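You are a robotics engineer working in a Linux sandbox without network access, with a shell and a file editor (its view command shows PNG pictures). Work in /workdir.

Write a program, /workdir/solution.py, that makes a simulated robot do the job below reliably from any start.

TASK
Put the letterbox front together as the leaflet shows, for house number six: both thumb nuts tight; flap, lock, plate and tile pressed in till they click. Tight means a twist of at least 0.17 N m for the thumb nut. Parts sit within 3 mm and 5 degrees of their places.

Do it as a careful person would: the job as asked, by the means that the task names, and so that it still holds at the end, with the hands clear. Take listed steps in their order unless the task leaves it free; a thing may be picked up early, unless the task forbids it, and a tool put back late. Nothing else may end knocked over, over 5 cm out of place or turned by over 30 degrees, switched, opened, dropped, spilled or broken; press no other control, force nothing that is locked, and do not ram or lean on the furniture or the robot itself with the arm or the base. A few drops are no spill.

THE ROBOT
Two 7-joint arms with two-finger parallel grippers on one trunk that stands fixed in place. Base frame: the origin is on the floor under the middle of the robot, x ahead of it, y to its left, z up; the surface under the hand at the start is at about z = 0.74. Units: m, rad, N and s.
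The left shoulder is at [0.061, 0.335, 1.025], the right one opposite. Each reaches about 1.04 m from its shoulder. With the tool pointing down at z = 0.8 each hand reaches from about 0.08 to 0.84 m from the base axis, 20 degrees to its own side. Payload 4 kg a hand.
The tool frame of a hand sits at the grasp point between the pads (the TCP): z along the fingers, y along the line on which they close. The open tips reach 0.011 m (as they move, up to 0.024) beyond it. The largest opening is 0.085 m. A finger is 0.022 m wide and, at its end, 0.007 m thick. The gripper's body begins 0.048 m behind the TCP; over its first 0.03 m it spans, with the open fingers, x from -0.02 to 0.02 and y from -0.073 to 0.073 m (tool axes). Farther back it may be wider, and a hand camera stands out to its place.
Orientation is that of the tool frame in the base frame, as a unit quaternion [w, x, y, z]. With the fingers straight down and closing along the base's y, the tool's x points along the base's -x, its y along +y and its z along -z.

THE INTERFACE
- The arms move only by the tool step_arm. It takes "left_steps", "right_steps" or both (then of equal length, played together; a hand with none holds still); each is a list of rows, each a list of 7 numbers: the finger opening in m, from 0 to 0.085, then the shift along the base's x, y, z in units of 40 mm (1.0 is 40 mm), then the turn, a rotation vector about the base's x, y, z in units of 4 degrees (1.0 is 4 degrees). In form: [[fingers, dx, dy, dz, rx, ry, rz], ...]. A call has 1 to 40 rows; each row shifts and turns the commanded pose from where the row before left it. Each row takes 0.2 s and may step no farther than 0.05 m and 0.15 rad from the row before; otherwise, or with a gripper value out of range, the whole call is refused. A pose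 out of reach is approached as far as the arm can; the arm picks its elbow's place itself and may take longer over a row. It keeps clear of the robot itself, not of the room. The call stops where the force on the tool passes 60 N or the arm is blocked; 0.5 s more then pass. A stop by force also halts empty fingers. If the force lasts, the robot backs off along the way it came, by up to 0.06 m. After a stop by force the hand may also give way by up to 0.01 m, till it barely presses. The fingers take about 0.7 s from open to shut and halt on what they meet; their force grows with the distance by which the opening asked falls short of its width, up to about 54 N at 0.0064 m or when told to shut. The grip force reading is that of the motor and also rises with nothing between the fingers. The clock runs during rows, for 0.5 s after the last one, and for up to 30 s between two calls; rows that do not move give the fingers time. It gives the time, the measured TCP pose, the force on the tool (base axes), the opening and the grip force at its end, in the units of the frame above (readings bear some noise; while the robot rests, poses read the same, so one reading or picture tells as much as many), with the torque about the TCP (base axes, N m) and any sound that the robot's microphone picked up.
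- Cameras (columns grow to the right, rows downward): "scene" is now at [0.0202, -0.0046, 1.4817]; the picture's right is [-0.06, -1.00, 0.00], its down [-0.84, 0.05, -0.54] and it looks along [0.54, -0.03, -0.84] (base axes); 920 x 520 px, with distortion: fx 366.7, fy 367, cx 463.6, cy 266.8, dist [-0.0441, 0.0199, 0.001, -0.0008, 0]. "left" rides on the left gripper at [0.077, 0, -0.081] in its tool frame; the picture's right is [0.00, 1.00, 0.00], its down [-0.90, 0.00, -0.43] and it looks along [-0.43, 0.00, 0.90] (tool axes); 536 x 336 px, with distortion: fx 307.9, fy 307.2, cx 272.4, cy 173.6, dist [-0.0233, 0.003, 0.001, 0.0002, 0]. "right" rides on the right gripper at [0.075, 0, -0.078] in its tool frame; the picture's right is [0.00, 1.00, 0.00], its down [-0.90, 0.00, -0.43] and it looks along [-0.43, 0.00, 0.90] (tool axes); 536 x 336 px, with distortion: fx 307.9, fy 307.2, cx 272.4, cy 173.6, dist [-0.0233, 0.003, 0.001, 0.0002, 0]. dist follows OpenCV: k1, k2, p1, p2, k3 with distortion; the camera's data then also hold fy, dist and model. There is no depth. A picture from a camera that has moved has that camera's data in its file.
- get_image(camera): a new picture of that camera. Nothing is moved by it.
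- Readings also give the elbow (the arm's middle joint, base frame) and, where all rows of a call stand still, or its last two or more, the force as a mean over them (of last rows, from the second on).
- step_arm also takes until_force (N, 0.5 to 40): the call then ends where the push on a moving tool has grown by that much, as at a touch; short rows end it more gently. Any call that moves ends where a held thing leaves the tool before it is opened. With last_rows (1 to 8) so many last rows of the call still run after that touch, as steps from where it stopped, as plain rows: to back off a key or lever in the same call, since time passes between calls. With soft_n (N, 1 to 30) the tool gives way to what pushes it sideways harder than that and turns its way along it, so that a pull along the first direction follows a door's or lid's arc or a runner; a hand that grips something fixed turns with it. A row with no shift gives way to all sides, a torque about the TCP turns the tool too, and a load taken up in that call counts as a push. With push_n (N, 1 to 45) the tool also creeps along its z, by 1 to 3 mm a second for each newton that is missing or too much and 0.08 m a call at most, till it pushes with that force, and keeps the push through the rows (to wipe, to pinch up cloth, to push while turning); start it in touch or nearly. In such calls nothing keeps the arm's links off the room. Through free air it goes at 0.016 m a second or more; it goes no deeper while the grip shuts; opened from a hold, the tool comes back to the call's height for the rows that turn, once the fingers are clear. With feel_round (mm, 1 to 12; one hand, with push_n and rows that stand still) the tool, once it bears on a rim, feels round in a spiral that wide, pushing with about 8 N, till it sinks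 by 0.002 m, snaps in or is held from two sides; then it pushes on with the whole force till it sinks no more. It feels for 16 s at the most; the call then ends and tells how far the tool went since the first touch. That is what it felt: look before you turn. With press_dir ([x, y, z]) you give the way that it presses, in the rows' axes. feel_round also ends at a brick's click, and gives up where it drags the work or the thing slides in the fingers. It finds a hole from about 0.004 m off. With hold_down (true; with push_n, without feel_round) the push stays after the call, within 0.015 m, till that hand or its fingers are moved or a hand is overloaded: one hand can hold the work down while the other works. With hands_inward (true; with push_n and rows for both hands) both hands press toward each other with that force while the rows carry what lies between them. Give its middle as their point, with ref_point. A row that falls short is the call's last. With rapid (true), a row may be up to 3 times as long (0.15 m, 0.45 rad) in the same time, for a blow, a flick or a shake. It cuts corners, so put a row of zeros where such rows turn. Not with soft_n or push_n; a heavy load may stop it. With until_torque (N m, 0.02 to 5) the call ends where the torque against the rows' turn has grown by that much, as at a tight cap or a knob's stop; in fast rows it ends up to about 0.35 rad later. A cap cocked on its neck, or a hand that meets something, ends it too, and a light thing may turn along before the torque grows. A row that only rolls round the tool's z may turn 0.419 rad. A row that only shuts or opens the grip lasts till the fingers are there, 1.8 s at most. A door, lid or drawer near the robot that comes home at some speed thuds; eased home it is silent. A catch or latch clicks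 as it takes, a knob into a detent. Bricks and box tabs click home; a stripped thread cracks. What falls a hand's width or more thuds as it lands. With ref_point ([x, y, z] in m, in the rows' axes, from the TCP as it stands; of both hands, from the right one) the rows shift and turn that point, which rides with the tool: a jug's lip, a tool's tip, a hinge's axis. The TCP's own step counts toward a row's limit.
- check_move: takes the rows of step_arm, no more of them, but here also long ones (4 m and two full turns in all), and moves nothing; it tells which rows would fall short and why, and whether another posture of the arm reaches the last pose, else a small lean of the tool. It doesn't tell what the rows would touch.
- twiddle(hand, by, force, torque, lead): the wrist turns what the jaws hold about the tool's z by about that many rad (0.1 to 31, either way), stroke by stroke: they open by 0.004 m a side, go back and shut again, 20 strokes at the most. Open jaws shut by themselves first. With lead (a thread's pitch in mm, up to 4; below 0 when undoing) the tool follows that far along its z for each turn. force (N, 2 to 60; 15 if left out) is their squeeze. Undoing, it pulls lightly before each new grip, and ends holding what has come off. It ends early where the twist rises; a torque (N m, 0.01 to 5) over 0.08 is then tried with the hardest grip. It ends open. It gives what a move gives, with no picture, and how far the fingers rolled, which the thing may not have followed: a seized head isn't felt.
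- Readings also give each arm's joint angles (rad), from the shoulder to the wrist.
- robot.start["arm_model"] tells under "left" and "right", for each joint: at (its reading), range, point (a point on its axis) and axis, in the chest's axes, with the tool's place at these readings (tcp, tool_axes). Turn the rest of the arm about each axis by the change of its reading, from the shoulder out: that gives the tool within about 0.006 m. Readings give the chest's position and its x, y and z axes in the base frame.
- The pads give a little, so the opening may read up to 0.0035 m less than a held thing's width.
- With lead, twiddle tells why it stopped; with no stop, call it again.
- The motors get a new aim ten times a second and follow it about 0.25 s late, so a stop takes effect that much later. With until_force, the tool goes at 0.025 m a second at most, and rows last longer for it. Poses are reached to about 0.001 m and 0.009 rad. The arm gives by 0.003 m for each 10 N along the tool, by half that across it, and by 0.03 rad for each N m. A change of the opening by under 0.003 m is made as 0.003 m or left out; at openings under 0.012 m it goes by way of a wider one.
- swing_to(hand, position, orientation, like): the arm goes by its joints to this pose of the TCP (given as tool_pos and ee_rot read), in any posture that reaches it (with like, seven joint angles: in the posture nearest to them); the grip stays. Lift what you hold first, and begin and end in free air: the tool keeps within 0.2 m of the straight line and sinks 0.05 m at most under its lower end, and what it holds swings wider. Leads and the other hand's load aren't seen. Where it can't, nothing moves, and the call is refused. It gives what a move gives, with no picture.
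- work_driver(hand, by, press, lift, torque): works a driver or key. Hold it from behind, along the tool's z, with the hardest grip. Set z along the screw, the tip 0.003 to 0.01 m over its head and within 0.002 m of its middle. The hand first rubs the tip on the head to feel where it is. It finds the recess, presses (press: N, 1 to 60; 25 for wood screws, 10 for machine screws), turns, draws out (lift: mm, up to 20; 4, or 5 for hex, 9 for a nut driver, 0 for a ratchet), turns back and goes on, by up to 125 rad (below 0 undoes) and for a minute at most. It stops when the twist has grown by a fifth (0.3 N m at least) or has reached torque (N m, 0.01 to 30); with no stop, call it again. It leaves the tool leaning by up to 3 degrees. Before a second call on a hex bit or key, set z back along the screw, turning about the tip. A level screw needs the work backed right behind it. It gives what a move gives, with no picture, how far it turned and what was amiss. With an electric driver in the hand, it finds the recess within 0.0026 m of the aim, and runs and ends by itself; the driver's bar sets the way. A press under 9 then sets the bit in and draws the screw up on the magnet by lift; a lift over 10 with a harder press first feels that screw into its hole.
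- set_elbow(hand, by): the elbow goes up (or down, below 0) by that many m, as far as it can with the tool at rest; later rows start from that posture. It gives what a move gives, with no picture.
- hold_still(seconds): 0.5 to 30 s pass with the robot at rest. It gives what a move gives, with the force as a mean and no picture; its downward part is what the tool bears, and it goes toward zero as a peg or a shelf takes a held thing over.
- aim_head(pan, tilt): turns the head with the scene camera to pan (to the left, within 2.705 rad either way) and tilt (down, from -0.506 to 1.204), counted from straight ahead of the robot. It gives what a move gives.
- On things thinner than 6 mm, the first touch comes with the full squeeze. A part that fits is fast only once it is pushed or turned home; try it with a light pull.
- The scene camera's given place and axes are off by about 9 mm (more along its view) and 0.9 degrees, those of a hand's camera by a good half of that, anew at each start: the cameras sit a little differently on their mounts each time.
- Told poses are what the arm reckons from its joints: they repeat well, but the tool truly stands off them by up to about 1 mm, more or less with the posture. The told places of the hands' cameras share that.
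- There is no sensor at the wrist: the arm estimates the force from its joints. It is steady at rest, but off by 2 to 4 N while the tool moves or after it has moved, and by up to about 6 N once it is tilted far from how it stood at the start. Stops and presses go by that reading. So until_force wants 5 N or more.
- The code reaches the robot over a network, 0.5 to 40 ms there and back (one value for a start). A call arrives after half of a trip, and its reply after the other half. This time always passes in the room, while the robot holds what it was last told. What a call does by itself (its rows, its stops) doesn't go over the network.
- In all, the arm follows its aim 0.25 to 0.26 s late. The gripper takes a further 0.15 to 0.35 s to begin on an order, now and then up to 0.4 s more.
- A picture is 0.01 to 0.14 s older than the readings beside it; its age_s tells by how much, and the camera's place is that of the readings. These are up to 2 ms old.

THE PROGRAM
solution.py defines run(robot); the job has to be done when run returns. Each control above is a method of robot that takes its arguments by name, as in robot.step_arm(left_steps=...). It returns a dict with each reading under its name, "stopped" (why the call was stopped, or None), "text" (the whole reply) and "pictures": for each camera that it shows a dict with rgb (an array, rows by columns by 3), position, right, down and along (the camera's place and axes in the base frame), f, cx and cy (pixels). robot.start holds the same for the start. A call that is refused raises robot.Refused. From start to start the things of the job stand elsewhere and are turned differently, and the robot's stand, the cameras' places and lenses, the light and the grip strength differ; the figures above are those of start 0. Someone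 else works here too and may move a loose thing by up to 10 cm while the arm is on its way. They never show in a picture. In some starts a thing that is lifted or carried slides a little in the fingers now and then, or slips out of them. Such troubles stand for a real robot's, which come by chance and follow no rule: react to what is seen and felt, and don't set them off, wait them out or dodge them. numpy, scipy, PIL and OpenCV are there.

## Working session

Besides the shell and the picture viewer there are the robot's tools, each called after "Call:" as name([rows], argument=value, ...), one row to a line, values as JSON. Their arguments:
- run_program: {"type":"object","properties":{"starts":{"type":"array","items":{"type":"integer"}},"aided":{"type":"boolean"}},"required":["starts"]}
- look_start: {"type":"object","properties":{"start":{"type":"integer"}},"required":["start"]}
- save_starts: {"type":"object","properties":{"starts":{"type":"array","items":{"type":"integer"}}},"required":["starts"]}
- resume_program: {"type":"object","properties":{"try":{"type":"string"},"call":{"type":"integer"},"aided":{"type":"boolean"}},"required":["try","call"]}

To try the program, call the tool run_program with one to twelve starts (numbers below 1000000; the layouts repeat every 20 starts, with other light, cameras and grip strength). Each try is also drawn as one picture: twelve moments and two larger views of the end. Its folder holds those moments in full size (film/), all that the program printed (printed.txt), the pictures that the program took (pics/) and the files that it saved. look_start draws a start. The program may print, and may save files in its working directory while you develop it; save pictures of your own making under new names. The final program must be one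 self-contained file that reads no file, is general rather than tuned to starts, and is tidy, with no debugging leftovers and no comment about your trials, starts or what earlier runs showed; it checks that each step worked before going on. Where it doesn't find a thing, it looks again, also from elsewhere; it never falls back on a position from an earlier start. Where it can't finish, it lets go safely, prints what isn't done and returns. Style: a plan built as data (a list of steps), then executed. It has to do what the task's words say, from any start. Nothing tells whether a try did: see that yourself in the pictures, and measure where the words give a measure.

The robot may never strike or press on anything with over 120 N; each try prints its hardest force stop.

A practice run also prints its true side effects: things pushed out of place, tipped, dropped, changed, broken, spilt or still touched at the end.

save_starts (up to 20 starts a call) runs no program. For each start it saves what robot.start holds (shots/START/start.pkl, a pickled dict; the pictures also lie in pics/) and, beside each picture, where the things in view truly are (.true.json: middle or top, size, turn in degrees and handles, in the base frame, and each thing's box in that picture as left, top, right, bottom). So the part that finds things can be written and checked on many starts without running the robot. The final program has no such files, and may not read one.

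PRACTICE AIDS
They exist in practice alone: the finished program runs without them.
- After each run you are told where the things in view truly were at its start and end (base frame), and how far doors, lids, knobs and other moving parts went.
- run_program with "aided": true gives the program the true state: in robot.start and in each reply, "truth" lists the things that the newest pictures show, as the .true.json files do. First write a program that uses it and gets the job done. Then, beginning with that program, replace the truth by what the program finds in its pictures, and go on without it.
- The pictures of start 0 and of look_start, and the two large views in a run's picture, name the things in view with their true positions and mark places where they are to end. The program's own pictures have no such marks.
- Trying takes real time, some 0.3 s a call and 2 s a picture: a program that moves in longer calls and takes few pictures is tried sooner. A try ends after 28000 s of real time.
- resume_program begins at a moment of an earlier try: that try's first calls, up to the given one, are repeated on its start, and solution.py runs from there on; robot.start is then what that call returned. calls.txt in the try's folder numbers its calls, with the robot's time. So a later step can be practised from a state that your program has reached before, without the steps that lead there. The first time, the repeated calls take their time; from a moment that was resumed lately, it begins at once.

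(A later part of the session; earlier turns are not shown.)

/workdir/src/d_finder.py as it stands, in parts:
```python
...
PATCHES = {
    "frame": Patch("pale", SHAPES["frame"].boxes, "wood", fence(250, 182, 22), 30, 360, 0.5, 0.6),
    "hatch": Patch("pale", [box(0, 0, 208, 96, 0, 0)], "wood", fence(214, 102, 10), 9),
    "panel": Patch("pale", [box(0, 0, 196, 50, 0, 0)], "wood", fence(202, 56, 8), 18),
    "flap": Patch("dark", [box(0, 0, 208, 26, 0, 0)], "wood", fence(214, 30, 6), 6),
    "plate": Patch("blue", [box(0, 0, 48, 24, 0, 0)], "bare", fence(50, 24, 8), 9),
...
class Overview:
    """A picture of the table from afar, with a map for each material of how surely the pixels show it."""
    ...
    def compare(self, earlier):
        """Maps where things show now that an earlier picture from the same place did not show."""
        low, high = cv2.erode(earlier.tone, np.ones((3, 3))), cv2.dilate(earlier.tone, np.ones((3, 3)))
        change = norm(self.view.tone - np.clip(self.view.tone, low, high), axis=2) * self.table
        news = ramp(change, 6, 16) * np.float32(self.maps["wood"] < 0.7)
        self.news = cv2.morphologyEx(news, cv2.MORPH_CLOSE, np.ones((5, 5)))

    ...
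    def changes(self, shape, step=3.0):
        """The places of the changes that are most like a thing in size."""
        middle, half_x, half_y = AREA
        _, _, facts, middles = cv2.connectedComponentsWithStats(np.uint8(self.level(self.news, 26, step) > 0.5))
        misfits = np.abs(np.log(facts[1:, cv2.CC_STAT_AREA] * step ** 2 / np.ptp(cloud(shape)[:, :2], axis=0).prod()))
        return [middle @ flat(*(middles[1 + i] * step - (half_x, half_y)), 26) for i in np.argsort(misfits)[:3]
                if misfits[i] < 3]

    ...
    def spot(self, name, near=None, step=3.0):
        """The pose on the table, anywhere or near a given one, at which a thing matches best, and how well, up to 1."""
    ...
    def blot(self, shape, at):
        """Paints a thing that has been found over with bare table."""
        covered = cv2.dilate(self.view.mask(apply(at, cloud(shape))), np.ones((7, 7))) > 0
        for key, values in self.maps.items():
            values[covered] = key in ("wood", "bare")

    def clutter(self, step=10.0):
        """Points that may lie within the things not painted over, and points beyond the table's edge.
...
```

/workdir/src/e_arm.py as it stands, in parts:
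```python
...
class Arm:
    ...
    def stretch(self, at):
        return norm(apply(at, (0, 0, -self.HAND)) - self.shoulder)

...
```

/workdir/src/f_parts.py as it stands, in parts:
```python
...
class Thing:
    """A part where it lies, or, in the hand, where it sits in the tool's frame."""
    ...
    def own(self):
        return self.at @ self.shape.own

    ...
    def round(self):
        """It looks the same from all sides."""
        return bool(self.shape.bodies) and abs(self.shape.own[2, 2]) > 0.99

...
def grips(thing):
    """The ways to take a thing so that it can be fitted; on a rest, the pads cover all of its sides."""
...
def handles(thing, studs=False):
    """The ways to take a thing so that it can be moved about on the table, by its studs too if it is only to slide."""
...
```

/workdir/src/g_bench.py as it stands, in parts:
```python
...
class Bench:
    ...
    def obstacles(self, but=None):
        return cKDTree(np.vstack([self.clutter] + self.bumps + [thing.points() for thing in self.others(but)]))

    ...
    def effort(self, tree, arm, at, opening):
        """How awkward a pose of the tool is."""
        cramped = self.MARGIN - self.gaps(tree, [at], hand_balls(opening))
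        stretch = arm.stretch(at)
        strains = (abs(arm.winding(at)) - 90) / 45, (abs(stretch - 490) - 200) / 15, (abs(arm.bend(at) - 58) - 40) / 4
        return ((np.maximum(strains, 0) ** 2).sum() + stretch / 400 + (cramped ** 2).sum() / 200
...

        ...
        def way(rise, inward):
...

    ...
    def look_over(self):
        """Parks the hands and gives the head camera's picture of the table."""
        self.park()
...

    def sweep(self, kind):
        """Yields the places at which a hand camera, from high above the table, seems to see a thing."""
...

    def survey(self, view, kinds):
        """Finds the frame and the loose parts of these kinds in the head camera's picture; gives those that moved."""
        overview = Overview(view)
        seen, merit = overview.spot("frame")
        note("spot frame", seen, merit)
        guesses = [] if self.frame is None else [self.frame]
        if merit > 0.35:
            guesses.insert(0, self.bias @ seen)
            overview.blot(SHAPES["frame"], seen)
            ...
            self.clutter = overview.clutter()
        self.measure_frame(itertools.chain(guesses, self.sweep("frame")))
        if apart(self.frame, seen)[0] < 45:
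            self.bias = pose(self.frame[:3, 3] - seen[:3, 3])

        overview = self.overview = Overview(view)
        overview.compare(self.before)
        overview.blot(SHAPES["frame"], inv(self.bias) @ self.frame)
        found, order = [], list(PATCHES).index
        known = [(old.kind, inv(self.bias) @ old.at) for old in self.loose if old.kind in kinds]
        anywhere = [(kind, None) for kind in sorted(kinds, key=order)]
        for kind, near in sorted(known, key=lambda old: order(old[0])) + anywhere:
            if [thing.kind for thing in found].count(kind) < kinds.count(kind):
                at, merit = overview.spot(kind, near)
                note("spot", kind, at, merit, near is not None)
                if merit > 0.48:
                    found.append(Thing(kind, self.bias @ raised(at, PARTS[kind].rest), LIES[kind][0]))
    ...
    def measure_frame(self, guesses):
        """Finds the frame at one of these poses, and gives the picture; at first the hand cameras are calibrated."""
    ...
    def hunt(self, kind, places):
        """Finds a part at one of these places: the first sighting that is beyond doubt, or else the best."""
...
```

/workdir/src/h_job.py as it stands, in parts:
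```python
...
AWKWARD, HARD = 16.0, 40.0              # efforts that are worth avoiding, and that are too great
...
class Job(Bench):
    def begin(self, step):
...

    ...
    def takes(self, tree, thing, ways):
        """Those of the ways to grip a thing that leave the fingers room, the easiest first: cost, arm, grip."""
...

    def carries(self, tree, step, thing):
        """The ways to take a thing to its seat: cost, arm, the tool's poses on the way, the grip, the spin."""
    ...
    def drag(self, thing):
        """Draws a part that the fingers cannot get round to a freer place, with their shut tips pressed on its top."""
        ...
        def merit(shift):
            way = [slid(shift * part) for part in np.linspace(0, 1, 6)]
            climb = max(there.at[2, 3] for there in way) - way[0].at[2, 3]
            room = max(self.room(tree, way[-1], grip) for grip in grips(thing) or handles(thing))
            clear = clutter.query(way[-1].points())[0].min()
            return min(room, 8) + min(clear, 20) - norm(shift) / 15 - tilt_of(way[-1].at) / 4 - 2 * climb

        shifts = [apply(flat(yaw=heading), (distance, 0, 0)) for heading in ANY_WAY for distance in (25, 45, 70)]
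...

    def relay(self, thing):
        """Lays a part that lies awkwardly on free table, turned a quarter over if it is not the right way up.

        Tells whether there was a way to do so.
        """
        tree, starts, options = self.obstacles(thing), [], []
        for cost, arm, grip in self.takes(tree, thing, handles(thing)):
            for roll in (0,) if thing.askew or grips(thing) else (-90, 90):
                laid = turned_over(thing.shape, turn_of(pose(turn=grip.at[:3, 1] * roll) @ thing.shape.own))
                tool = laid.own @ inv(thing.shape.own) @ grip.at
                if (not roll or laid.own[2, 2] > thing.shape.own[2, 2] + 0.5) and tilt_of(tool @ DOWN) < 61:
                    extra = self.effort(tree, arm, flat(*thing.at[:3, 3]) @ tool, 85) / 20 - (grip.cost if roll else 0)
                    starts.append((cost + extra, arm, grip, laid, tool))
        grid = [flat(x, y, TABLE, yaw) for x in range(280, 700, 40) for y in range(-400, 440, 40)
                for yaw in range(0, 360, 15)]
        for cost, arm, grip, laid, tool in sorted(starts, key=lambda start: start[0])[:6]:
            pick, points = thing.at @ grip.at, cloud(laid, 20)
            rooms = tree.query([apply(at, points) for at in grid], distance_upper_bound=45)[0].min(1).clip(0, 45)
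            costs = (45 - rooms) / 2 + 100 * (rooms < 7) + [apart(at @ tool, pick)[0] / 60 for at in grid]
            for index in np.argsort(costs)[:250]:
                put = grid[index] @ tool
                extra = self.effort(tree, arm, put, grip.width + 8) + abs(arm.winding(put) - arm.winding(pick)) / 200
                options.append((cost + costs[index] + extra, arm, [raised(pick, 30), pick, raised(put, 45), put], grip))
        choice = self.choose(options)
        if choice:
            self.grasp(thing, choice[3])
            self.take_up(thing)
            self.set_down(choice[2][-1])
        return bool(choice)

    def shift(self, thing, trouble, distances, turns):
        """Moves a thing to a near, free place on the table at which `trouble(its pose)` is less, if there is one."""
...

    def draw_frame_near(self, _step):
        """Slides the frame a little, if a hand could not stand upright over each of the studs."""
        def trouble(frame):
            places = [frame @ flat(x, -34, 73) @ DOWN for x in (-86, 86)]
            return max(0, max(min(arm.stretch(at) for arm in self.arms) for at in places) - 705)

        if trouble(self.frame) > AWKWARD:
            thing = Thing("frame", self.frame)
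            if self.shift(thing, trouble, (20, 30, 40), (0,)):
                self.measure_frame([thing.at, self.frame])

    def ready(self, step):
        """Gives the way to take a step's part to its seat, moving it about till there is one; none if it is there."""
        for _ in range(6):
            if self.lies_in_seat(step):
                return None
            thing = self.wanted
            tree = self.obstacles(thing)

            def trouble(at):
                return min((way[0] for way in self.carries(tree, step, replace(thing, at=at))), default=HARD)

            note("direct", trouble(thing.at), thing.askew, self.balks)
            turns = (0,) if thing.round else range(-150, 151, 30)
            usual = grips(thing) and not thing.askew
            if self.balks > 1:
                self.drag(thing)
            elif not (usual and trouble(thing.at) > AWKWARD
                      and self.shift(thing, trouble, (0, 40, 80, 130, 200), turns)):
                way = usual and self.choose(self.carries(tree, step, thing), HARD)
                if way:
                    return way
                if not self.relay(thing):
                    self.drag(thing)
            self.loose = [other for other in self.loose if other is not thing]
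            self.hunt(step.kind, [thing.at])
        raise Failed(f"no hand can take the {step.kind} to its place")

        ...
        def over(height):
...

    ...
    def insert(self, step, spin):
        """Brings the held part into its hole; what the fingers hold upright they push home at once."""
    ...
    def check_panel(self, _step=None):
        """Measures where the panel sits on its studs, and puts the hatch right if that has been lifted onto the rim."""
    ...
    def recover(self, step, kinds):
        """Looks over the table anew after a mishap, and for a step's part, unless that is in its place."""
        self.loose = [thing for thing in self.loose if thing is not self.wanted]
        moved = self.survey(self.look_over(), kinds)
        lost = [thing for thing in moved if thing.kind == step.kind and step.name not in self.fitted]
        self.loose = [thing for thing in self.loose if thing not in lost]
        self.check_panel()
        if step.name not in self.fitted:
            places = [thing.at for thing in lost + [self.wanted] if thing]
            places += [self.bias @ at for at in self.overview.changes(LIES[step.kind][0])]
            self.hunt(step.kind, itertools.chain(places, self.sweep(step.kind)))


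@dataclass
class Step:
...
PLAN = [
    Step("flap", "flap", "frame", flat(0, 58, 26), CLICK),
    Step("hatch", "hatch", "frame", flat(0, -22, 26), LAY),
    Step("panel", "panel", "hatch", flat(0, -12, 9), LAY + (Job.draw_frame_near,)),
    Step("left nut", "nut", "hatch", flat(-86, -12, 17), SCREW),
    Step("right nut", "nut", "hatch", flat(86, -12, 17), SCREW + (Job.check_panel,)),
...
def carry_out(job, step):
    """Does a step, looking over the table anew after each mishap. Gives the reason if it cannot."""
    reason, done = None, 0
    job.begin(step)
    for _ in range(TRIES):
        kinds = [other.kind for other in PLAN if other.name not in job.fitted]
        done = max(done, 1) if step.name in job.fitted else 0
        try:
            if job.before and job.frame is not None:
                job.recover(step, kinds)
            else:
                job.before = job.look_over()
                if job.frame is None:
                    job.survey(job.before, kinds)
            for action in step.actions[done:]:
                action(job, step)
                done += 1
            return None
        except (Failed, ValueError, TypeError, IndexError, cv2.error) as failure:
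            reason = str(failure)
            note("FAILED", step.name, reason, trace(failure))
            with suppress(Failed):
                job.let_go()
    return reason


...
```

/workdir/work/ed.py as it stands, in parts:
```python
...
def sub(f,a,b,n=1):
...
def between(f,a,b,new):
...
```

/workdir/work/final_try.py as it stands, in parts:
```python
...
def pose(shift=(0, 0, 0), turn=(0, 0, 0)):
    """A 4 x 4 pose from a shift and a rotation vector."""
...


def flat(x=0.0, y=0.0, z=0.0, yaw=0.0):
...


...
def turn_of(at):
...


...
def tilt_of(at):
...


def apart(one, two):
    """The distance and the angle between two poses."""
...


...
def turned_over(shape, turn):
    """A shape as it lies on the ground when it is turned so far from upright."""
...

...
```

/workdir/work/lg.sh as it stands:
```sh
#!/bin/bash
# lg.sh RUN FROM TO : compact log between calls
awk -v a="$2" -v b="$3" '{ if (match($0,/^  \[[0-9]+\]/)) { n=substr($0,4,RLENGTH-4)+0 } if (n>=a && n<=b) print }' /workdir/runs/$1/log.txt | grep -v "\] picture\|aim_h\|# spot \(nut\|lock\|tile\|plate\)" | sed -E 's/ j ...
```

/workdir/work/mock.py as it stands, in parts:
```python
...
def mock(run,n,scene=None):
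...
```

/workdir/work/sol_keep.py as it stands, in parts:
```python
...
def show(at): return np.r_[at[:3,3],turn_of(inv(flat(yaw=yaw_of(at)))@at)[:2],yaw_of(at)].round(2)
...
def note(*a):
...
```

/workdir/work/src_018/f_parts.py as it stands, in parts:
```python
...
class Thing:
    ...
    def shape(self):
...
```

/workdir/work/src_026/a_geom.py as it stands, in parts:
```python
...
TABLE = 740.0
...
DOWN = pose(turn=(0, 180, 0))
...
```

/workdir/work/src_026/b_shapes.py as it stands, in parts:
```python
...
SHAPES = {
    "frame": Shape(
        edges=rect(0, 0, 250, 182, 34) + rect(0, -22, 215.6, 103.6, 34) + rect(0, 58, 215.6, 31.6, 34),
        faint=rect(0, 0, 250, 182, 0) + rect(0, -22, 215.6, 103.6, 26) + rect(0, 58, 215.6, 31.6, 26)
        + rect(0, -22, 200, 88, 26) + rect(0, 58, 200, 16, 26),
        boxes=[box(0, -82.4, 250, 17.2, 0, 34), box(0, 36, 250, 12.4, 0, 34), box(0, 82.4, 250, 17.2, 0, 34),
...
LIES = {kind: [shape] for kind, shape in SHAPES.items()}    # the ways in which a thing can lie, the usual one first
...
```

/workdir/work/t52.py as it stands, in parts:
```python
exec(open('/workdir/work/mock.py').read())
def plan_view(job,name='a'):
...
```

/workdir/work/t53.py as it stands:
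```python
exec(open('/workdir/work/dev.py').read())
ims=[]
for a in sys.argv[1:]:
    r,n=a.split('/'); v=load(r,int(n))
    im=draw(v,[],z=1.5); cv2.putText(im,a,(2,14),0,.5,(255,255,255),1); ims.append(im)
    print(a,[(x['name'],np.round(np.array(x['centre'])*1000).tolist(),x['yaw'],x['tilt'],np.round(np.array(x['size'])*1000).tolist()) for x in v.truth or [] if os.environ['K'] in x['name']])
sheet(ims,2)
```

```bash
cd /workdir && bash work/lg.sh 028_start84 470 600 150 | grep -v "# spot\|swing\|check " | head -90; K=plate python3 work/t53.py 028_start84/361 028_start84/461 | cut -c1-200
```

```text
# chose left 13.19 [(57, 654, 64), (56, 676, 69)]
# drag plate [25.0 0.0 0.0] 26.33 [639.5 39.6 764.0]
[483] 1191.7 l  [639.4 39.5 808.1 -0.2 -0.4 -150.0] F [0.8, 1.1, -1.1] w 0.0 
[484] 1194.2 l UF [640.0 39.3 788.0 -0.0 0.0 -150.0] F [-0.2, 1.6, -1.1] w 0.0 ["stopped in row 10 (left hand): touch
[485] 1196.8 l {'push_n': 8, 'press_dir': [0, 0, -1]} [665.3 38.6 788.1 0.2 0.1 -150.1] F [-2.8, 1.0, 8.1] w 0.0 
[486] 1198.1 l  [664.2 39.3 826.3 0.1 -0.0 -150.0] F [1.3, 1.5, -3.4] w 0.0 
# chose left 2.13 [(113, 683, 80)]
[488] 1201.3 l  [663.8 76.1 892.9 -0.2 0.0 -89.8] F [0.1, -0.8, -1.7] w 85.1 
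# recognise plate 1 [665.2 39.5 740.0 -0.0 0.0 89.2] False 0.96 [664.5 39.6 740.0 0.0 0.0 89.2] 2
# chose left 1.81 [(82, 691, 78)]
[491] 1208.3 l  [681.7 70.8 847.6 0.1 -0.1 -120.4] F [1.9, 1.4, -1.1] w 85.1 
# recognise plate 1 [665.5 39.3 740.0 0.0 0.0 88.5] False 0.72 [665.2 39.5 740.0 -0.0 0.0 89.2] 1
# chose left 1.64 [(80, 653, 70)]
[494] 1212.7 l  [653.4 101.6 847.9 -0.1 0.1 -120.9] F [2.2, -0.5, -1.3] w 85.1 
# recognise plate 1 [665.4 39.1 740.0 0.0 0.0 89.0] False 0.98 [665.5 39.3 740.0 0.0 0.0 88.5] 1
# direct 40.00 False 0
# chose left 13.77 [(-64, 677, 69), (-65, 699, 75)]
# drag plate [25.0 0.0 0.0] 26.33 [665.4 39.1 764.0]
[497] 1220.8 l  [663.5 40.4 801.1 -0.2 -0.1 90.3] F [0.3, 0.5, 0.7] w 0.0 
[498] 1222.9 l UF [663.6 40.1 788.2 -0.1 -0.2 90.3] F [2.1, 0.7, -0.9] w 0.0 ["stopped in row 8 (left hand): touch
[499] 1225.4 l {'push_n': 8, 'press_dir': [0, 0, -1]} [688.7 38.9 788.1 -0.3 0.2 90.3] F [-3.4, -0.2, 7.8] w 0.0 
[500] 1226.8 l  [689.5 40.9 825.0 -0.2 0.0 90.3] F [-0.2, 0.4, -2.0] w 0.0 
# chose left 2.70 [(-92, 702, 83)]
[502] 1229.4 l  [668.6 12.6 891.8 -1.8 -0.4 59.9] F [1.4, -0.3, 0.0] w 85.1 
# recognise plate 1 [691.4 38.3 739.9 -0.0 0.0 89.4] False 0.97 [690.4 39.1 740.0 0.0 0.0 89.0] 2
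# chose left 2.36 [(-123, 691, 78)]
[505] 1236.3 l  [661.5 22.5 846.2 0.1 -0.1 29.1] F [1.8, 0.3, 0.8] w 85.1 
# recognise plate 1 [691.6 38.1 740.0 -0.0 -0.0 90.5] False 0.75 [691.4 38.3 739.9 -0.0 0.0 89.4] 1
# chose left 1.76 [(-92, 669, 73)]
[508] 1241.2 l  [644.0 38.8 847.1 0.4 -0.4 60.2] F [1.9, 0.3, -1.6] w 85.1 
# recognise plate 1 [691.0 37.9 740.0 -0.0 0.0 89.5] False 0.72 [691.6 38.1 740.0 -0.0 -0.0 90.5] 1
# chose left 3.31 [(-122, 701, 77)]
[511] 1246.4 l  [683.2 -5.1 844.8 -3.2 -2.4 29.4] F [-0.7, 0.2, -2.9] w 85.1 
# recognise plate 1 [691.3 38.4 740.0 -0.0 0.0 89.4] False 0.85 [691.0 37.9 740.0 -0.0 0.0 89.5] 1
# direct 40.00 False 0
# chose left 19.52 [(-65, 700, 75), (-67, 703, 76)]
# drag plate [12.5 21.7 0.0] 26.33 [691.3 38.4 764.0]
[514] 1253.1 l  [691.5 39.2 799.8 0.2 -0.2 89.8] F [-1.4, 0.7, -0.4] w 0.0 
[515] 1255.0 l UF [691.6 38.9 788.2 0.2 -0.2 89.8] F [-1.5, 0.8, 0.3] w 0.0 ["stopped in row 7 (left hand): touch
[516] 1257.5 l {'push_n': 8, 'press_dir': [0, 0, -1]} [703.9 57.3 788.1 0.1 0.1 89.8] F [-2.3, -3.6, 8.1] w 0.0 
[517] 1258.8 l  [703.3 60.6 825.2 0.2 -0.5 89.8] F [0.8, 0.2, -0.9] w 0.0 
# chose left 2.99 [(-94, 705, 84)]
[519] 1261.5 l  [681.4 34.8 892.2 -1.9 -0.6 60.0] F [1.4, 1.8, -2.1] w 85.1 
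# recognise plate 1 [704.4 56.9 740.0 -0.0 0.0 89.4] False 0.87 [703.8 60.0 740.0 0.0 0.0 89.4] 2
# chose left 2.51 [(-125, 694, 79)]
[522] 1268.8 l  [673.3 43.6 847.4 0.1 -0.1 29.6] F [0.0, 0.5, -2.5] w 85.1 
# recognise plate 1 [704.8 57.0 740.0 -0.0 -0.0 88.4] False 0.85 [704.4 56.9 740.0 -0.0 0.0 89.4] 1
# direct 40.00 False 0
# chose left 18.99 [(-67, 705, 77), (-68, 685, 71)]
# drag plate [-12.5 21.7 0.0] 26.33 [704.8 57.0 763.9]
[525] 1275.0 l  [704.4 61.1 800.6 0.2 -0.3 90.0] F [-0.5, -0.8, -0.2] w 0.0 
[526] 1277.1 l UF [705.3 60.8 788.1 0.2 -0.3 90.0] F [-0.5, -0.6, 1.2] w 0.0 ["stopped in row 8 (left hand): touch
[527] 1279.7 l {'push_n': 8, 'press_dir': [0, 0, -1]} [694.1 78.4 787.9 -0.4 0.1 89.9] F [3.8, -4.0, 8.3] w 0.0 
[528] 1281.0 l  [691.7 82.4 824.1 0.1 -0.4 89.8] F [0.5, 0.2, -2.6] w 0.0 
# chose left 2.48 [(109, 694, 83)]
[530] 1287.2 l  [689.3 118.8 891.4 0.8 -0.7 -90.2] F [1.3, 0.9, -2.7] w 84.8 
# FAILED plate no plate is to be seen 
[531] 1288.0 l  [689.3 118.8 891.2 0.8 -0.7 -90.2] F [1.4, 0.9, -2.7] w 84.8 
[532] 1293.0 l  [299.7 478.7 1080.1 -0.1 0.4 -90.0] F [-0.1, -0.1, -0.4] w 84.8 
# chose left 1.99 [(59, 555, 64)]
[537] 1301.7 l  [507.4 83.6 929.7 -0.1 0.2 -150.1] F [0.7, -1.4, 0.6] w 84.8 
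# frame [476.2 66.0 739.9 0.0 -0.0 -90.3] 0.88
# chose left 1.39 [(59, 555, 64)]
[540] 1305.3 l  [506.2 83.7 930.1 0.1 -0.4 -150.0] F [1.6, -1.0, -0.4] w 84.8 
# frame [476.4 66.3 739.8 0.0 -0.0 -90.2] 0.85
# reseat [-0.2 -0.1 0.8 -0.0 -0.3 0.1] 0.88
# panel in frame [0.7 -34.2 35.0 0.0 0.0 -0.1]
# chose left 2.83 [(-95, 702, 85)]
[543] 1311.2 l  [675.7 47.8 899.8 0.1 0.5 59.8] F [0.7, 0.1, -2.5] w 84.8 
# recognise plate 1 [732.5 89.9 740.0 -0.0 -0.0 -124.5] False 0.62 [692.3 78.7 740.0 0.0 0.0 88.4] 2
# chose left 3.70 [(-132, 705, 82)]
[546] 1318.6 l  [700.8 74.4 854.6 -0.1 -0.2 25.3] F [-1.8, 1.4, -0.7] w 84.8 
# recognise plate 3 [754.9 70.3 740.0 -0.0 0.0 -16.2] False 0.64 [732.5 89.9 740.0 -0.0 -0.0 -124.5] 1
[548] 1329.2 l  [300.8 480.6 1081.4 -0.1 -0.1 -90.2] F [-0.4, 0.8, -1.4] w 84.8 
# chose right 6.54 [(132, 701, 61)]
[551] 1340.6 r  [728.9 84.4 842.0 12.8 -12.7 -14.8] F [0.4, -0.1, -0.9] w 85.1 
[552] 1341.4 r  [728.5 84.5 841.7 12.9 -12.6 -14.7] F [0.2, 0.0, -1.3] w 85.1 
# recognise plate 1 [758.5 85.9 740.0 -0.0 -0.0 74.6] False 0.64 [754.9 70.3 740.0 -0.0 0.0 -16.2] 1
# chose right 8.31 [(166, 704, 69)]
[555] 1347.5 r  [724.5 29.5 845.2 2.8 -11.5 14.9] F [0.3, -1.5, -0.1] w 85.1 
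# recognise plate 3 [762.3 107.0 740.0 0.0 -0.0 -104.0] False 0.67 [758.5 85.9 740.0 -0.0 -0.0 74.6] 1
[557] 1358.8 r  [298.6 -479.9 1080.9 -0.3 -0.3 89.8] F [0.4, -0.8, -0.7] w 85.1 
[558] 1359.9 r  [299.0 -479.6 1080.7 -0.2 -0.3 90.1] F [0.4, -0.9, -0.6] w 85.1 
# chose left 3.42 [(-124, 690, 82)]
[561] 1368.3 l  [659.6 47.7 900.0 0.1 0.2 30.4] F [0.0, 1.8, 0.0] w 84.8 
# recognise plate 1 [693.7 74.7 740.0 -0.0 0.0 89.2] False 0.91 [690.6 64.8 766.0 0.0 0.0 -0.0] 2
# chose left 1.90 [(-95, 694, 79)]
[564] 1375.2 l  [676.1 45.1 854.8 0.1 -0.1 59.1] F [-0.4, 1.6, -0.5] w 84.8 
# recognise plate 1 [693.9 75.1 739.9 -0.0 0.0 88.8] False 0.95 [693.7 74.7 740.0 -0.0 0.0 89.2] 1
# direct 40.00 False 0
028_start84/361 [('mail plate', [513.0, 60.0, 786.0], -90.0, 90, [50.0, 24.0, 15.0])]
028_start84/461 [('mail plate', [640.0, 41.0, 752.0], -90.0, 90, [50.0, 24.0, 15.0])]
```

```bash
cd /workdir && echo natural; grep -h "^# FAILED" runs/0[12]*/log.txt | grep "left the tool\|slipped" | grep -v hook | awk '{print $3,$4}' | sed 's/ the//' | sort | uniq -c; echo hook; grep -h "^# FAILED" runs/0[12]*/log.txt | grep hook | awk '{print $3,$4}' | sed 's/ the//' | sort | uniq -c; ls -d runs/0[12]* | wc -l; grep -l HOOK runs/0[12]*/log.txt | wc -l; sed -n 60,116p src/b_shapes.py
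```

```text
natural
      6 flap
      8 hatch
      3 left nut
      5 lock
     11 panel
      5 right nut
      1 tile
hook
     11 flap
     17 hatch
     23 left nut
     10 lock
     15 panel
      8 plate
     20 right nut
      9 tile
112
37
    """A shape as it lies on the ground when it is turned so far from upright."""
    points = cloud(replace(shape, own=pose(turn=turn)))
    low, high = points.min(0), points.max(0)
    return replace(shape, own=pose(-np.r_[(low + high)[:2] / 2, low[2]], turn))


STUDS = [(-86, -12, 5, 8, 26), (86, -12, 5, 8, 26)]
SHAPES = {
    "frame": Shape(
        edges=rect(0, 0, 250, 182, 34) + rect(0, -22, 215.6, 103.6, 34) + rect(0, 58, 215.6, 31.6, 34),
        faint=rect(0, 0, 250, 182, 0) + rect(0, -22, 215.6, 103.6, 26) + rect(0, 58, 215.6, 31.6, 26)
        + rect(0, -22, 200, 88, 26) + rect(0, 58, 200, 16, 26),
        boxes=[box(0, -82.4, 250, 17.2, 0, 34), box(0, 36, 250, 12.4, 0, 34), box(0, 82.4, 250, 17.2, 0, 34),
               box(-116.4, 0, 17.2, 182, 0, 34), box(116.4, 0, 17.2, 182, 0, 34)]),
    "flap": Shape(
        edges=rect(0, 0, 214, 30, 7, 3) + rect(0, 0, 68.5, 12, 21, 2),
        faint=rect(0, 0, 214, 30, 0) + rect(0, 0, 70, 12, 7),
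        boxes=[box(0, 0, 214, 30, 0, 7), box(0, 0, 68.5, 12, 7, 21)]),
    "hatch": Shape(
        edges=rect(0, 0, 214.6, 102.4, 8.7, 3) + ring(3, -20, 17, 8.7),
        faint=rect(0, 0, 214, 102, 0) + rect(0, 42, 208, 12, 23),
        boxes=[box(0, 0, 214, 102, 0, 8.7), box(0, 42, 208, 12, 8, 23)],
        posts=STUDS),
    "panel": Shape(
        edges=rect(0, 0, 201.4, 55.4, 8) + ring(3, -8, 18.7, 8) + ring(-86, 0, 7.2, 8, 12) + ring(86, 0, 7.2, 8, 12)
        + rect(-41, 8, 50.8, 24.8, 8, 3) + rect(46, 0, 34.8, 44.8, 8, 3),
        faint=rect(0, 0, 202, 56, 0),
        boxes=[box(0, 0, 201.4, 55.4, 0, 8)]),
    "rest": Shape(boxes=[box(-66, 0, 12, 72, 0, 12), box(0, 0, 120, 12, 0, 12), box(66, 0, 12, 72, 0, 12)]),
    "nut": Shape(bodies=[turned((24.3, 17.5), (21, 18.7), (12, 20))], posts=[(0, 0, 24, 0, 17)]),
    "lock": Shape(bodies=[turned((22.5, 16.5), (22.5, 27.3), (21.5, 28.5), (19, 29)),
                          turned((11, 0), (14.5, 0.8), (16, 2.5), (16, 16.5))]),
    "plate": Shape(edges=block_edges(50, 24, 15, 2), boxes=[box(0, 0, 50, 24, 0, 15)]),
    "tile": Shape(edges=block_edges(34, 44, 15, 2), boxes=[box(0, 0, 34, 44, 0, 15)]),
}
LIES = {kind: [shape] for kind, shape in SHAPES.items()}    # the ways in which a thing can lie, the usual one first
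LIES["lock"] = [turned_over(SHAPES["lock"], (0, -77, 0)), SHAPES["lock"], turned_over(SHAPES["lock"], (0, 180, 0))]
LIES["nut"] += [turned_over(Shape(bodies=[turned((16, 0), (16, 4)),
                                          turned((24.3, 4.5), (24.3, 17.3), (21, 18.6), (12, 20))]), (0, 90, 0)),
                turned_over(Shape(bodies=[turned((16, 0), (24.3, 4.5))], posts=[(0, 0, 24, 5, 20)]), (0, 180, 0))]
for block in ("plate", "tile"):
    LIES[block] += [turned_over(SHAPES[block], turn) for turn in ((90, 0, 0), (0, 90, 0), (0, 180, 0))]


def tip_reach(width):
    """How far the finger tips stand beyond the TCP at an opening."""
    return np.sqrt(57.15 ** 2 - (width / 2 - 4.9) ** 2) - 32.9


def finger_shape(width):
    tip, inner = tip_reach(width), width / 2
    boxes = []
    for side in (-1, 1):
        boxes += [box(0, side * (inner + 3.7), 24, 9, tip - 40, tip + 1),
                  box(0, side * (inner + 9), 20, 16, tip - 45, tip - 5),
                  box(0, side * (inner + 18), 40, 44, -70, tip - 34)]
    return Shape(edges=[], boxes=boxes)
```

```bash
cd /workdir && cp -r src work/src_028 && cat work/ed.py && cat > work/e23.py <<'EOF'
from ed import *
# 1: a fresh picture for the parts once the frame has been measured
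between('g_bench', '    def survey(self, view, kinds):', '        found, order = [], list(PATCHES).index', '''    def find_frame(self):
        """Finds the frame from afar, and measures its place from close by."""
        overview = Overview(self.look_over())
        seen, merit = overview.spot("frame")
        note("spot frame", seen, merit)
        guesses = [] if self.frame is None else [self.frame]
        if merit > 0.35:
            guesses.insert(0, self.bias @ seen)
            overview.blot(SHAPES["frame"], seen)
        if self.frame is None:
            self.clutter = overview.clutter()
        self.measure_frame(itertools.chain(guesses, self.sweep("frame")))

    def survey(self, kinds):
        """Finds the frame and the loose parts of these kinds with the head camera; gives those that have moved."""
        self.find_frame()
        overview = self.overview = Overview(self.look_over())
        seen, _ = overview.spot("frame")
        if apart(self.frame, seen)[0] < 45:
            self.bias = pose(self.frame[:3, 3] - seen[:3, 3])
        self.before = self.before or overview.view
        overview.compare(self.before)
        overview.blot(SHAPES["frame"], inv(self.bias) @ self.frame)
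''')
sub('h_job', 'moved = self.survey(self.look_over(), kinds)', 'moved = self.survey(kinds)')
sub('h_job', '''            if job.before and job.frame is not None:
                job.recover(step, kinds)
            else:
                job.before = job.look_over()
                if job.frame is None:
                    job.survey(job.before, kinds)
''', '''            if not job.overview:
                job.survey(kinds)
            elif job.before:
                job.recover(step, kinds)
            else:
                job.before = job.look_over()
''')
# 2: the frame may be drawn farther, and again after a mishap
between('h_job', '    def draw_frame_near(self, _step):', '    def ready(self, step):', '''    def draw_frame_near(self, _step=None):
        """Slides the frame by the hatch's rail, no farther than needed, till a hand can stand upright over each stud."""
        def trouble(frame):
            places = [frame @ flat(x, -34, 73) @ DOWN for x in (-86, 86)]
            return max(0, max(min(arm.stretch(at) for arm in self.arms) for at in places) - 705)

        if "panel" in self.fitted and trouble(self.frame) > AWKWARD:
            thing = Thing("frame", self.frame)
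            if self.shift(thing, trouble, (20, 30, 40, 55, 70, 90, 110, 130, 160), (0,)):
                self.measure_frame([thing.at, self.frame])

''')
sub('h_job', '''        self.check_panel()
        if step.name not in self.fitted:
            places = [thing.at for thing in lost + [self.wanted] if thing]
            places += [self.bias @ at for at in self.overview.changes(LIES[step.kind][0])]
            self.hunt(step.kind, itertools.chain(places, self.sweep(step.kind)))
''', '''        self.check_panel()
        if step.name not in self.fitted:
            places = [thing.at for thing in lost + [self.wanted] if thing]
            places += [self.bias @ at for at in self.overview.changes(LIES[step.kind][0])]
            self.hunt(step.kind, itertools.chain(places, self.sweep(step.kind)))
        if not (self.wanted and self.wanted.askew and step.name not in self.fitted):
            self.draw_frame_near()
''')
# 3: a part that must be turned over is first moved to where that is easy
between('h_job', '    def relay(self, thing):', '        grid = [flat(x, y, TABLE, yaw)', '''    def relays(self, tree, thing):
        """The ways to lay a thing anew: cost, arm, grip, the way up that it will lie, the tool's pose on it then.

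        What is not the right way up is turned a quarter over.
        """
        options = []
        for cost, arm, grip in self.takes(tree, thing, handles(thing)):
            for roll in (0,) if thing.askew or grips(thing) else (-90, 90):
                laid = turned_over(thing.shape, turn_of(pose(turn=grip.at[:3, 1] * roll) @ thing.shape.own))
                tool = laid.own @ inv(thing.shape.own) @ grip.at
                if (not roll or laid.own[2, 2] > thing.shape.own[2, 2] + 0.5) and tilt_of(tool @ DOWN) < 61:
                    extra = self.effort(tree, arm, flat(*thing.at[:3, 3]) @ tool, 85) / 20 - (grip.cost if roll else 0)
                    options.append((cost + extra, arm, grip, laid, tool))
        return sorted(options, key=lambda option: option[0])

    def relay(self, thing):
        """Lays a part that lies awkwardly on free table, and tells whether there was a way to do so."""
        tree, options = self.obstacles(thing), []
''')
sub('h_job', 'for cost, arm, grip, laid, tool in sorted(starts, key=lambda start: start[0])[:6]:', 'for cost, arm, grip, laid, tool in self.relays(tree, thing)[:6]:')
EOF
cd work && python3 e23.py; cd ..; cat > work/t54.py <<'EOF'
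exec(open('/workdir/work/mock.py').read())
import time
job,v=mock('028_start84',461,429)
t=Thing('plate',flat(639.5,39.6,740,89.2),LIES['plate'][1]); tree=job.obstacles(t)
for at in (t.at, flat(600,40,740,89),flat(640,40,740,30),flat(640,40,740,0),flat(640,40,740,-89),flat(560,200,740,89),flat(400,200,740,89),flat(400,200,740,0)):
    t0=time.time(); r=job.relays(tree,replace(t,at=at)); print(show(at),[(round(c,1),a.name,round(a.stretch(at@g.at)),round(tilt_of(at@g.at@DOWN))) for c,a,g,l,tool in r[:4]],round(time.time()-t0,3))
EOF
grep -n "picture scene" runs/028_start84/log.txt | sed -n 10,20p; python3 work/t54.py
```

```text
def _p(f): return '/workdir/'+(f if '/' in f else 'src/'+f+'.py')
def sub(f,a,b,n=1):
    f=_p(f); s=open(f).read(); assert s.count(a)>=1,(f,a); assert n==0 or s.count(a)==n,(f,a,s.count(a)); open(f,'w').write(s.replace(a,b))
def between(f,a,b,new):
    f=_p(f); s=open(f).read(); i=s.index(a); j=len(s) if b is None else s.index(b,i); open(f,'w').write(s[:i]+new+s[j:])
479:  [330] picture scene
504:  [349] picture scene
539:  [372] picture scene
574:  [395] picture scene
624:  [429] picture scene
762:  [535] picture scene
850:  [599] picture scene
968:  [683] picture scene
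1086:  [767] picture scene
1167:  [824] picture scene
1218:  [859] picture scene
[639.5  39.6 740.    0.    0.   89.2] [(np.float64(91.8), 'left', 801, 30), (np.float64(135.3), 'right', 831, 30)] 0.027
[600.  40. 740.   0.   0.  89.] [(np.float64(56.3), 'left', 764, 30), (np.float64(58.0), 'left', 764, 30), (np.float64(89.2), 'right', 796, 30), (np.float64(90.4), 'right', 796, 30)] 0.019
[640.  40. 740.   0.   0.  30.] [(np.float64(18.0), 'right', 701, 30), (np.float64(21.2), 'right', 701, 30), (np.float64(79.1), 'left', 793, 30), (np.float64(80.6), 'left', 793, 30)] 0.023
[640.  40. 740.   0.   0.  -0.] [(np.float64(6.4), 'right', 596, 60), (np.float64(10.0), 'right', 598, 45), (np.float64(10.5), 'right', 598, 45), (np.float64(15.9), 'right', 616, 30)] 0.028
[640.  40. 740.   0.   0. -89.] [(np.float64(6.0), 'left', 510, 30), (np.float64(15.5), 'right', 557, 30), (np.float64(43.5), 'right', 509, 45), (np.float64(69.5), 'left', 459, 45)] 0.026
[560. 200. 740.   0.   0.  89.] [] 0.01
[400. 200. 740.   0.   0.  89.] [] 0.011
[400. 200. 740.   0.   0.  -0.] [] 0.011
```

```bash
cd /workdir && cat > work/e24.py <<'EOF'
from ed import *
between('h_job', '''            def trouble(at):
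                return min((way[0] for way in self.carries''', '''                way = usual and''', '''            def trouble(at):
                there = replace(thing, at=at)
                ways = self.carries(tree, step, there) if grips(thing) else self.relays(tree, there)
                return min((way[0] for way in ways), default=HARD)

            note("direct", trouble(thing.at), thing.askew, self.balks)
            turns = (0,) if thing.round else range(-150, 151, 30)
            if self.balks > 1:
                self.drag(thing)
            elif (thing.askew or trouble(thing.at) < AWKWARD
                  or not self.shift(thing, trouble, (0, 40, 80, 130, 200), turns)):
''')
sub('h_job', 'way = usual and self.choose(self.carries(tree, step, thing), HARD)', 'way = not thing.askew and self.choose(self.carries(tree, step, thing), HARD)')
sub('h_job', '''            return min(room, 8) + min(clear, 20) - norm(shift) / 15 - tilt_of(way[-1].at) / 4 - 2 * climb
''', '''            far = min(arm.stretch(flat(*way[-1].at[:3, 3]) @ DOWN) for arm in self.arms) - 600
            return (min(room, 8) + min(clear, 20) - norm(shift) / 15 - tilt_of(way[-1].at) / 4 - 2 * climb
                    - max(far, 0) / 10)
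''')
sub('h_job', '"""Slides the frame by the hatch\'s rail, no farther than needed, till a hand can stand upright over each stud."""', '"""Slides the frame by the hatch\'s rail, just so far that a hand can stand upright over each stud."""')
EOF
cd work && python3 e24.py; cd ..; bash work/mk.sh; sed -n '/def ready/,/def fetch/p' src/h_job.py; cat > work/t55.py <<'EOF'
exec(open('/workdir/work/mock.py').read())
import time
class Stop(Exception): pass
def choose(self,options,limit=np.inf):
    for o in sorted(options,key=lambda o:o[0])[:4]: print(round(o[0],1),o[1].name,show(o[-1]),[round(o[1].stretch(a)) for a in o[2]])
    raise Stop
Job.choose=choose
job,v=mock('028_start86',157,128)
t0=time.time()
try: job.draw_frame_near()
except Stop: print(time.time()-t0)
job,v=mock('028_start84',461,429)
t=Thing('plate',flat(639.5,39.6,740,89.2),LIES['plate'][1]); job.begin(PLAN[6]); job.wanted=t; job.loose=[t]+[x for x in job.loose if x.kind!='plate']
t0=time.time()
try: job.ready(PLAN[6])
except Stop: print(time.time()-t0)
EOF
python3 work/t55.py
```

```text
    def ready(self, step):
        """Gives the way to take a step's part to its seat, moving it about till there is one; none if it is there."""
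        for _ in range(6):
            if self.lies_in_seat(step):
                return None
            thing = self.wanted
            tree = self.obstacles(thing)

            def trouble(at):
                there = replace(thing, at=at)
                ways = self.carries(tree, step, there) if grips(thing) else self.relays(tree, there)
                return min((way[0] for way in ways), default=HARD)

            note("direct", trouble(thing.at), thing.askew, self.balks)
            turns = (0,) if thing.round else range(-150, 151, 30)
            if self.balks > 1:
                self.drag(thing)
            elif (thing.askew or trouble(thing.at) < AWKWARD
                  or not self.shift(thing, trouble, (0, 40, 80, 130, 200), turns)):
                way = not thing.askew and self.choose(self.carries(tree, step, thing), HARD)
                if way:
                    return way
                if not self.relay(thing):
                    self.drag(thing)
            self.loose = [other for other in self.loose if other is not thing]
            self.hunt(step.kind, [thing.at])
        raise Failed(f"no hand can take the {step.kind} to its place")

    def fetch(self, thing, grip):
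22.0 left [629.7  -49.98 740.     0.     0.   145.59] [658, 630, 606, 605]
22.1 right [629.7  -49.98 740.     0.     0.   145.59] [695, 640, 586, 586]
22.9 right [629.7  -49.98 740.     0.     0.   145.59] [695, 640, 586, 586]
26.8 right [629.7  -49.98 740.     0.     0.   145.59] [733, 679, 625, 624]
0.16405034065246582
7.3 left [639.5  39.6 740.    0.    0.  149.2] [652, 652, 652, 652]
7.3 left [639.5  39.6 740.    0.    0.  149.2] [652, 652, 652, 652]
7.5 right [639.5  39.6 740.    0.    0.  149.2] [691, 691, 691, 691]
7.7 left [639.5  39.6 740.    0.    0.  179.2] [652, 652, 652, 652]
0.39815425872802734
```

Call:
run_program(starts=[86,106], aided=true)

```text
start 86: the program ran to its end; ended at 1117 s after 426 calls; force stops 0; side effects: none; picture: runs/029_start86/film.png
truly, at the start (base frame, m): letterbox frame middle [0.661, -0.03, 0.757], turned 145.0 degrees; letterbox hatch middle [0.905, 0.142, 0.753], turned -118.0 degrees; face panel middle [0.741, 0.263, 0.756], turned -122.0 degrees; slot flap middle [0.501, 0.092, 0.75], turned 41.0 degrees; thumb nut middle [0.435, -0.044, 0.75], turned -165.0 degrees; thumb nut middle [0.382, -0.129, 0.75], turned -154.0 degrees; lock barrel middle [0.52, -0.131, 0.751], turned -134.0 degrees; mail plate middle [0.54, -0.257, 0.747], turned -32.0 degrees; number tile middle [0.657, -0.297, 0.747], turned 37.0 degrees
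truly, at the end (base frame, m): letterbox frame middle [0.628, -0.053, 0.757], turned 146.0 degrees; letterbox hatch middle [0.64, -0.035, 0.779], turned 146.0 degrees; face panel middle [0.647, -0.026, 0.78], turned 146.0 degrees; slot flap middle [0.596, -0.101, 0.777], turned -34.0 degrees; thumb nut middle [0.575, 0.023, 0.794], turned 174.0 degrees; thumb nut middle [0.718, -0.073, 0.794], turned -10.0 degrees; lock barrel middle [0.649, -0.016, 0.782], turned 146.0 degrees; mail plate middle [0.676, -0.055, 0.788], turned 146.0 degrees; number tile middle [0.609, 0.0, 0.788], turned 146.0 degrees
[180] FAILED left nut the nut is not where it was

start 106: the program ran to its end; ended at 1074 s after 418 calls; force stops 0; side effects: none; picture: runs/029_start106/film.png
truly, at the start (base frame, m): letterbox frame middle [0.661, -0.031, 0.757], turned 145.0 degrees; letterbox hatch middle [0.905, 0.142, 0.753], turned -118.0 degrees; face panel middle [0.741, 0.263, 0.756], turned -122.0 degrees; slot flap middle [0.501, 0.092, 0.75], turned 41.0 degrees; thumb nut middle [0.435, -0.044, 0.75], turned -165.0 degrees; thumb nut middle [0.382, -0.129, 0.75], turned -154.0 degrees; lock barrel middle [0.52, -0.131, 0.751], turned -134.0 degrees; mail plate middle [0.54, -0.257, 0.747], turned -32.0 degrees; number tile middle [0.657, -0.297, 0.747], turned 37.0 degrees
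truly, at the end (base frame, m): letterbox frame middle [0.629, -0.05, 0.757], turned 145.0 degrees; letterbox hatch middle [0.641, -0.033, 0.779], turned 145.0 degrees; face panel middle [0.647, -0.023, 0.78], turned 145.0 degrees; slot flap middle [0.595, -0.098, 0.777], turned -35.0 degrees; thumb nut middle [0.718, -0.072, 0.794], turned -156.0 degrees; thumb nut middle [0.577, 0.027, 0.794], turned -180.0 degrees; lock barrel middle [0.65, -0.014, 0.781], turned 145.0 degrees; mail plate middle [0.676, -0.053, 0.788], turned 145.0 degrees; number tile middle [0.609, 0.003, 0.788], turned 145.0 degrees
```

```bash
cd /workdir && bash work/lg.sh 029_start86 1 60 150 | grep "^#" | head -40;  bash work/lg.sh 029_start86 158 200 150 | head -70
```

```text
# STEP flap
# spot frame [676.0 -45.0 740.0 0.0 0.0 145.0] 0.81
# calib [659.3 -30.6 746.0 0.3 -0.5 145.4] 1.00
# calib [660.2 -30.4 746.0 0.4 -0.6 145.4] 1.00
# calib [661.7 -31.0 746.0 -0.1 0.6 145.4] 1.00
# calib [660.6 -30.8 745.7 0.0 0.6 145.4] 1.00
# fix [1.1 -1.4 5.2] [0.3 -0.4 -0.2] [660.5 -30.6 740.0 0.0 0.0 145.4] 0.26
# calib [663.9 -25.5 740.1 0.0 0.1 145.5] 1.00
# calib [663.5 -25.9 739.9 -0.1 0.2 145.6] 0.99
# calib [657.7 -36.3 739.9 0.3 -0.0 145.5] 1.00
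# calib [658.2 -35.6 739.8 0.3 -0.0 145.5] 0.99
# fix [0.5 4.3 2.4] [-0.2 -0.1 -0.0] [660.8 -30.8 740.0 0.0 0.0 145.5] 0.29
# chose left 2.59 [(-90, 700, 83)]
# frame [661.2 -30.8 739.9 0.0 0.0 145.5] 0.98
# spot hatch [925.0 129.0 740.0 0.0 0.0 60.0] 0.85 False
# spot panel [751.0 249.0 740.0 0.0 0.0 60.0] 0.97 False
# spot flap [508.0 75.0 740.0 0.0 0.0 40.0] 0.99 False
# chose left 1.97 [(66, 539, 58)]
# sight flap [501.6 92.0 740.0 0.0 -0.0 41.4] 0.89 24
# direct 8.47 False 0
# chose left 8.47 [(71, 497, 40), (71, 492, 36), (2, 669, 65), (2, 661, 59)]
# sight flap [501.5 92.0 740.1 0.0 -0.0 41.5] 0.90 8
# gripped flap [501.7 91.0 740.2 0.0 -0.0 41.9] 0.78 offset [-0.8 0.5 -0.7 0.0 -0.0 0.4]
# held flap [-0.7 0.1 -0.1 0.0 0.0 -0.1] 0.94
# base [660.7 -30.8 739.9 0.0 -0.0 145.6] 0.99
# held flap [-0.7 0.1 -0.1 0.0 -0.1 -0.1] 0.95
# landed 6.80 [-0.1 0.2 6.8 0.1 -0.3 -179.8]
# base [663.2 -32.1 740.0 0.0 0.0 145.5] 0.88
# felt 1.31 [3.5 1.1 1.3 0.1 1.8 -179.4]
# sight frame [659.8 -31.2 739.9 0.0 0.0 146.4] 0.96 8
[159] 336.2 r  [649.0 -47.1 822.3 -0.2 0.0 146.3] F [-1.4, 0.0, 0.0] w 26.7 
[160] 338.6 r UF [649.5 -48.2 799.9 -0.1 -0.3 146.7] F [-1.1, 1.2, 0.4] w 26.7 
[161] 339.5 r  [649.4 -48.2 800.0 0.4 -0.0 146.7] F [-2.5, 0.4, -0.8] w 26.7 
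[162] 341.2 r  [648.5 -48.1 800.1 0.4 -0.0 146.7] F [-2.6, 0.5, 0.0] w 26.7 
[163] 342.5 r  [648.6 -48.0 800.6 -0.1 -0.1 146.4] F [1.3, 3.1, 0.7] w 12.7 
[164] 344.3 r  [616.6 -67.5 801.1 -0.1 0.6 146.2] F [5.0, 4.5, -2.0] w 12.7 
[165] 345.4 r UF [614.3 -69.1 800.9 -0.2 0.2 146.5] F [1.1, 1.9, 0.0] w 12.7 ["stopped in row 2 (right hand): touch
[166] 346.6 r  [614.3 -69.3 800.8 -0.2 0.2 146.5] F [-1.0, 0.5, -1.3] w 26.5 
[167] 347.9 r  [614.4 -68.6 846.4 -0.3 0.1 146.5] F [0.6, -0.7, -2.2] w 26.5 
# chose right 1.71 [(-58, 684, 83)]
[169] 350.2 r  [653.9 -71.1 929.4 0.2 0.2 146.4] F [-2.3, 0.6, -0.5] w 85.3 
# frame [626.3 -53.1 739.9 0.0 -0.0 146.4] 0.95
# STEP left nut
[171] 355.7 r  [301.0 -480.5 1081.1 -0.1 -0.1 90.0] F [-0.3, 2.1, -1.5] w 85.3 
[172] 356.5 swing r  [299.9 -480.5 1080.0 -0.1 -0.1 90.0] F [-0.7, 1.5, -0.9] w 85.3 
# chose right 1.65 [(-58, 420, 43)]
[176] 361.6 r  [408.9 -152.3 864.7 0.3 -0.2 149.9] F [-0.9, -0.1, -0.7] w 85.3 
# sight nut [381.2 -129.2 740.0 -0.0 -0.0 -0.0] 0.69 24
# direct 7.50 False 0
# chose right 7.50 [(27, 389, 29), (27, 384, 24), (35, 722, 89), (35, 715, 82)]
[179] 366.9 r  [381.4 -129.6 794.1 -0.2 0.1 -120.1] F [-0.5, -0.4, -0.5] w 38.3 
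# sight nut [381.2 -129.2 740.0 -0.0 -0.0 0.0] 0.00 8
# FAILED left nut the nut is not where it was 
[181] 368.1 r  [381.4 -129.6 794.2 -0.2 0.1 -120.1] F [-0.5, -0.4, -0.5] w 48.3 
[182] 369.3 r  [381.4 -129.6 854.4 -0.1 0.1 -120.1] F [-1.3, -0.1, -1.5] w 48.3 
[183] 374.7 r  [299.4 -479.4 1080.4 -0.2 0.2 90.2] F [-0.4, 1.7, -1.2] w 48.3 
[184] 376.8 swing r  [299.7 -480.1 1080.5 -0.2 0.2 90.2] F [-0.5, 0.9, 0.1] w 48.3 
# spot frame [640.0 -69.0 740.0 0.0 0.0 -35.0] 0.77
# chose right 2.31 [(-59, 682, 83)]
[188] 386.4 r  [653.4 -75.3 929.4 0.2 -0.4 144.7] F [-2.2, 0.3, -1.4] w 85.3 
# frame [626.2 -53.0 739.8 0.0 -0.0 146.4] 0.94
[190] 391.7 r  [299.7 -480.0 1080.2 -0.2 0.3 90.0] F [-0.3, 1.0, -1.1] w 85.3 
[191] 392.5 swing r  [299.7 -480.0 1080.1 -0.2 0.3 90.0] F [-0.2, 0.8, -1.1] w 85.3 
# chose right 2.31 [(-57, 684, 83)]
[195] 402.0 r  [654.4 -72.3 929.5 -0.0 -0.4 146.4] F [0.3, -0.1, -1.3] w 85.3 
# frame [626.5 -53.0 739.9 0.0 -0.0 146.4] 0.94
# reseat [1.5 1.7 0.9 1.2 -0.2 0.5] 0.94
# panel in frame [1.9 -33.2 35.0 0.0 0.0 -0.0]
# chose right 1.24 [(-77, 474, 52)]
[198] 405.6 r  [479.1 -206.7 901.3 0.1 -0.1 120.2] F [-1.4, 1.6, 1.8] w 85.3 
# recognise nut 0 [461.2 -172.5 740.0 0.0 0.0 -0.0] False 0.81 [461.2 -176.0 740.0 0.0 0.0 -0.0] 2
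# chose right 1.15 [(-78, 460, 45)]
```

```bash
cd /workdir && head -24 runs/028_start86/calls.txt | cut -c1-140; ls runs | grep -v "start[0-9]*$"; ls runs | grep "^025\|^027"; grep -l "resume\|start\[" work/*.py | head
```

```text
1 1.0 s step_arm
2 2.1 s step_arm
3 13.2 s swing_to
4 24.2 s swing_to
5 25.3 s aim_head
6 25.3 s get_image
7 32.8 s step_arm
8 32.9 s get_image
9 36.6 s step_arm
10 36.7 s get_image
11 36.9 s check_move
12 40.5 s step_arm
13 40.5 s get_image
14 43.1 s check_move
15 46.1 s step_arm
16 46.2 s get_image
17 51.4 s step_arm
18 51.4 s get_image
19 55.2 s step_arm
20 55.3 s get_image
21 61.7 s step_arm
22 61.7 s get_image
23 64.3 s step_arm
24 64.3 s get_image
025_start68
027_start71
work/base.py
work/e2.py
work/e23.py
work/e5.py
work/final_try.py
work/hook_drop.py
work/sol_keep.py
work/x2.py
work/x_common.py
```

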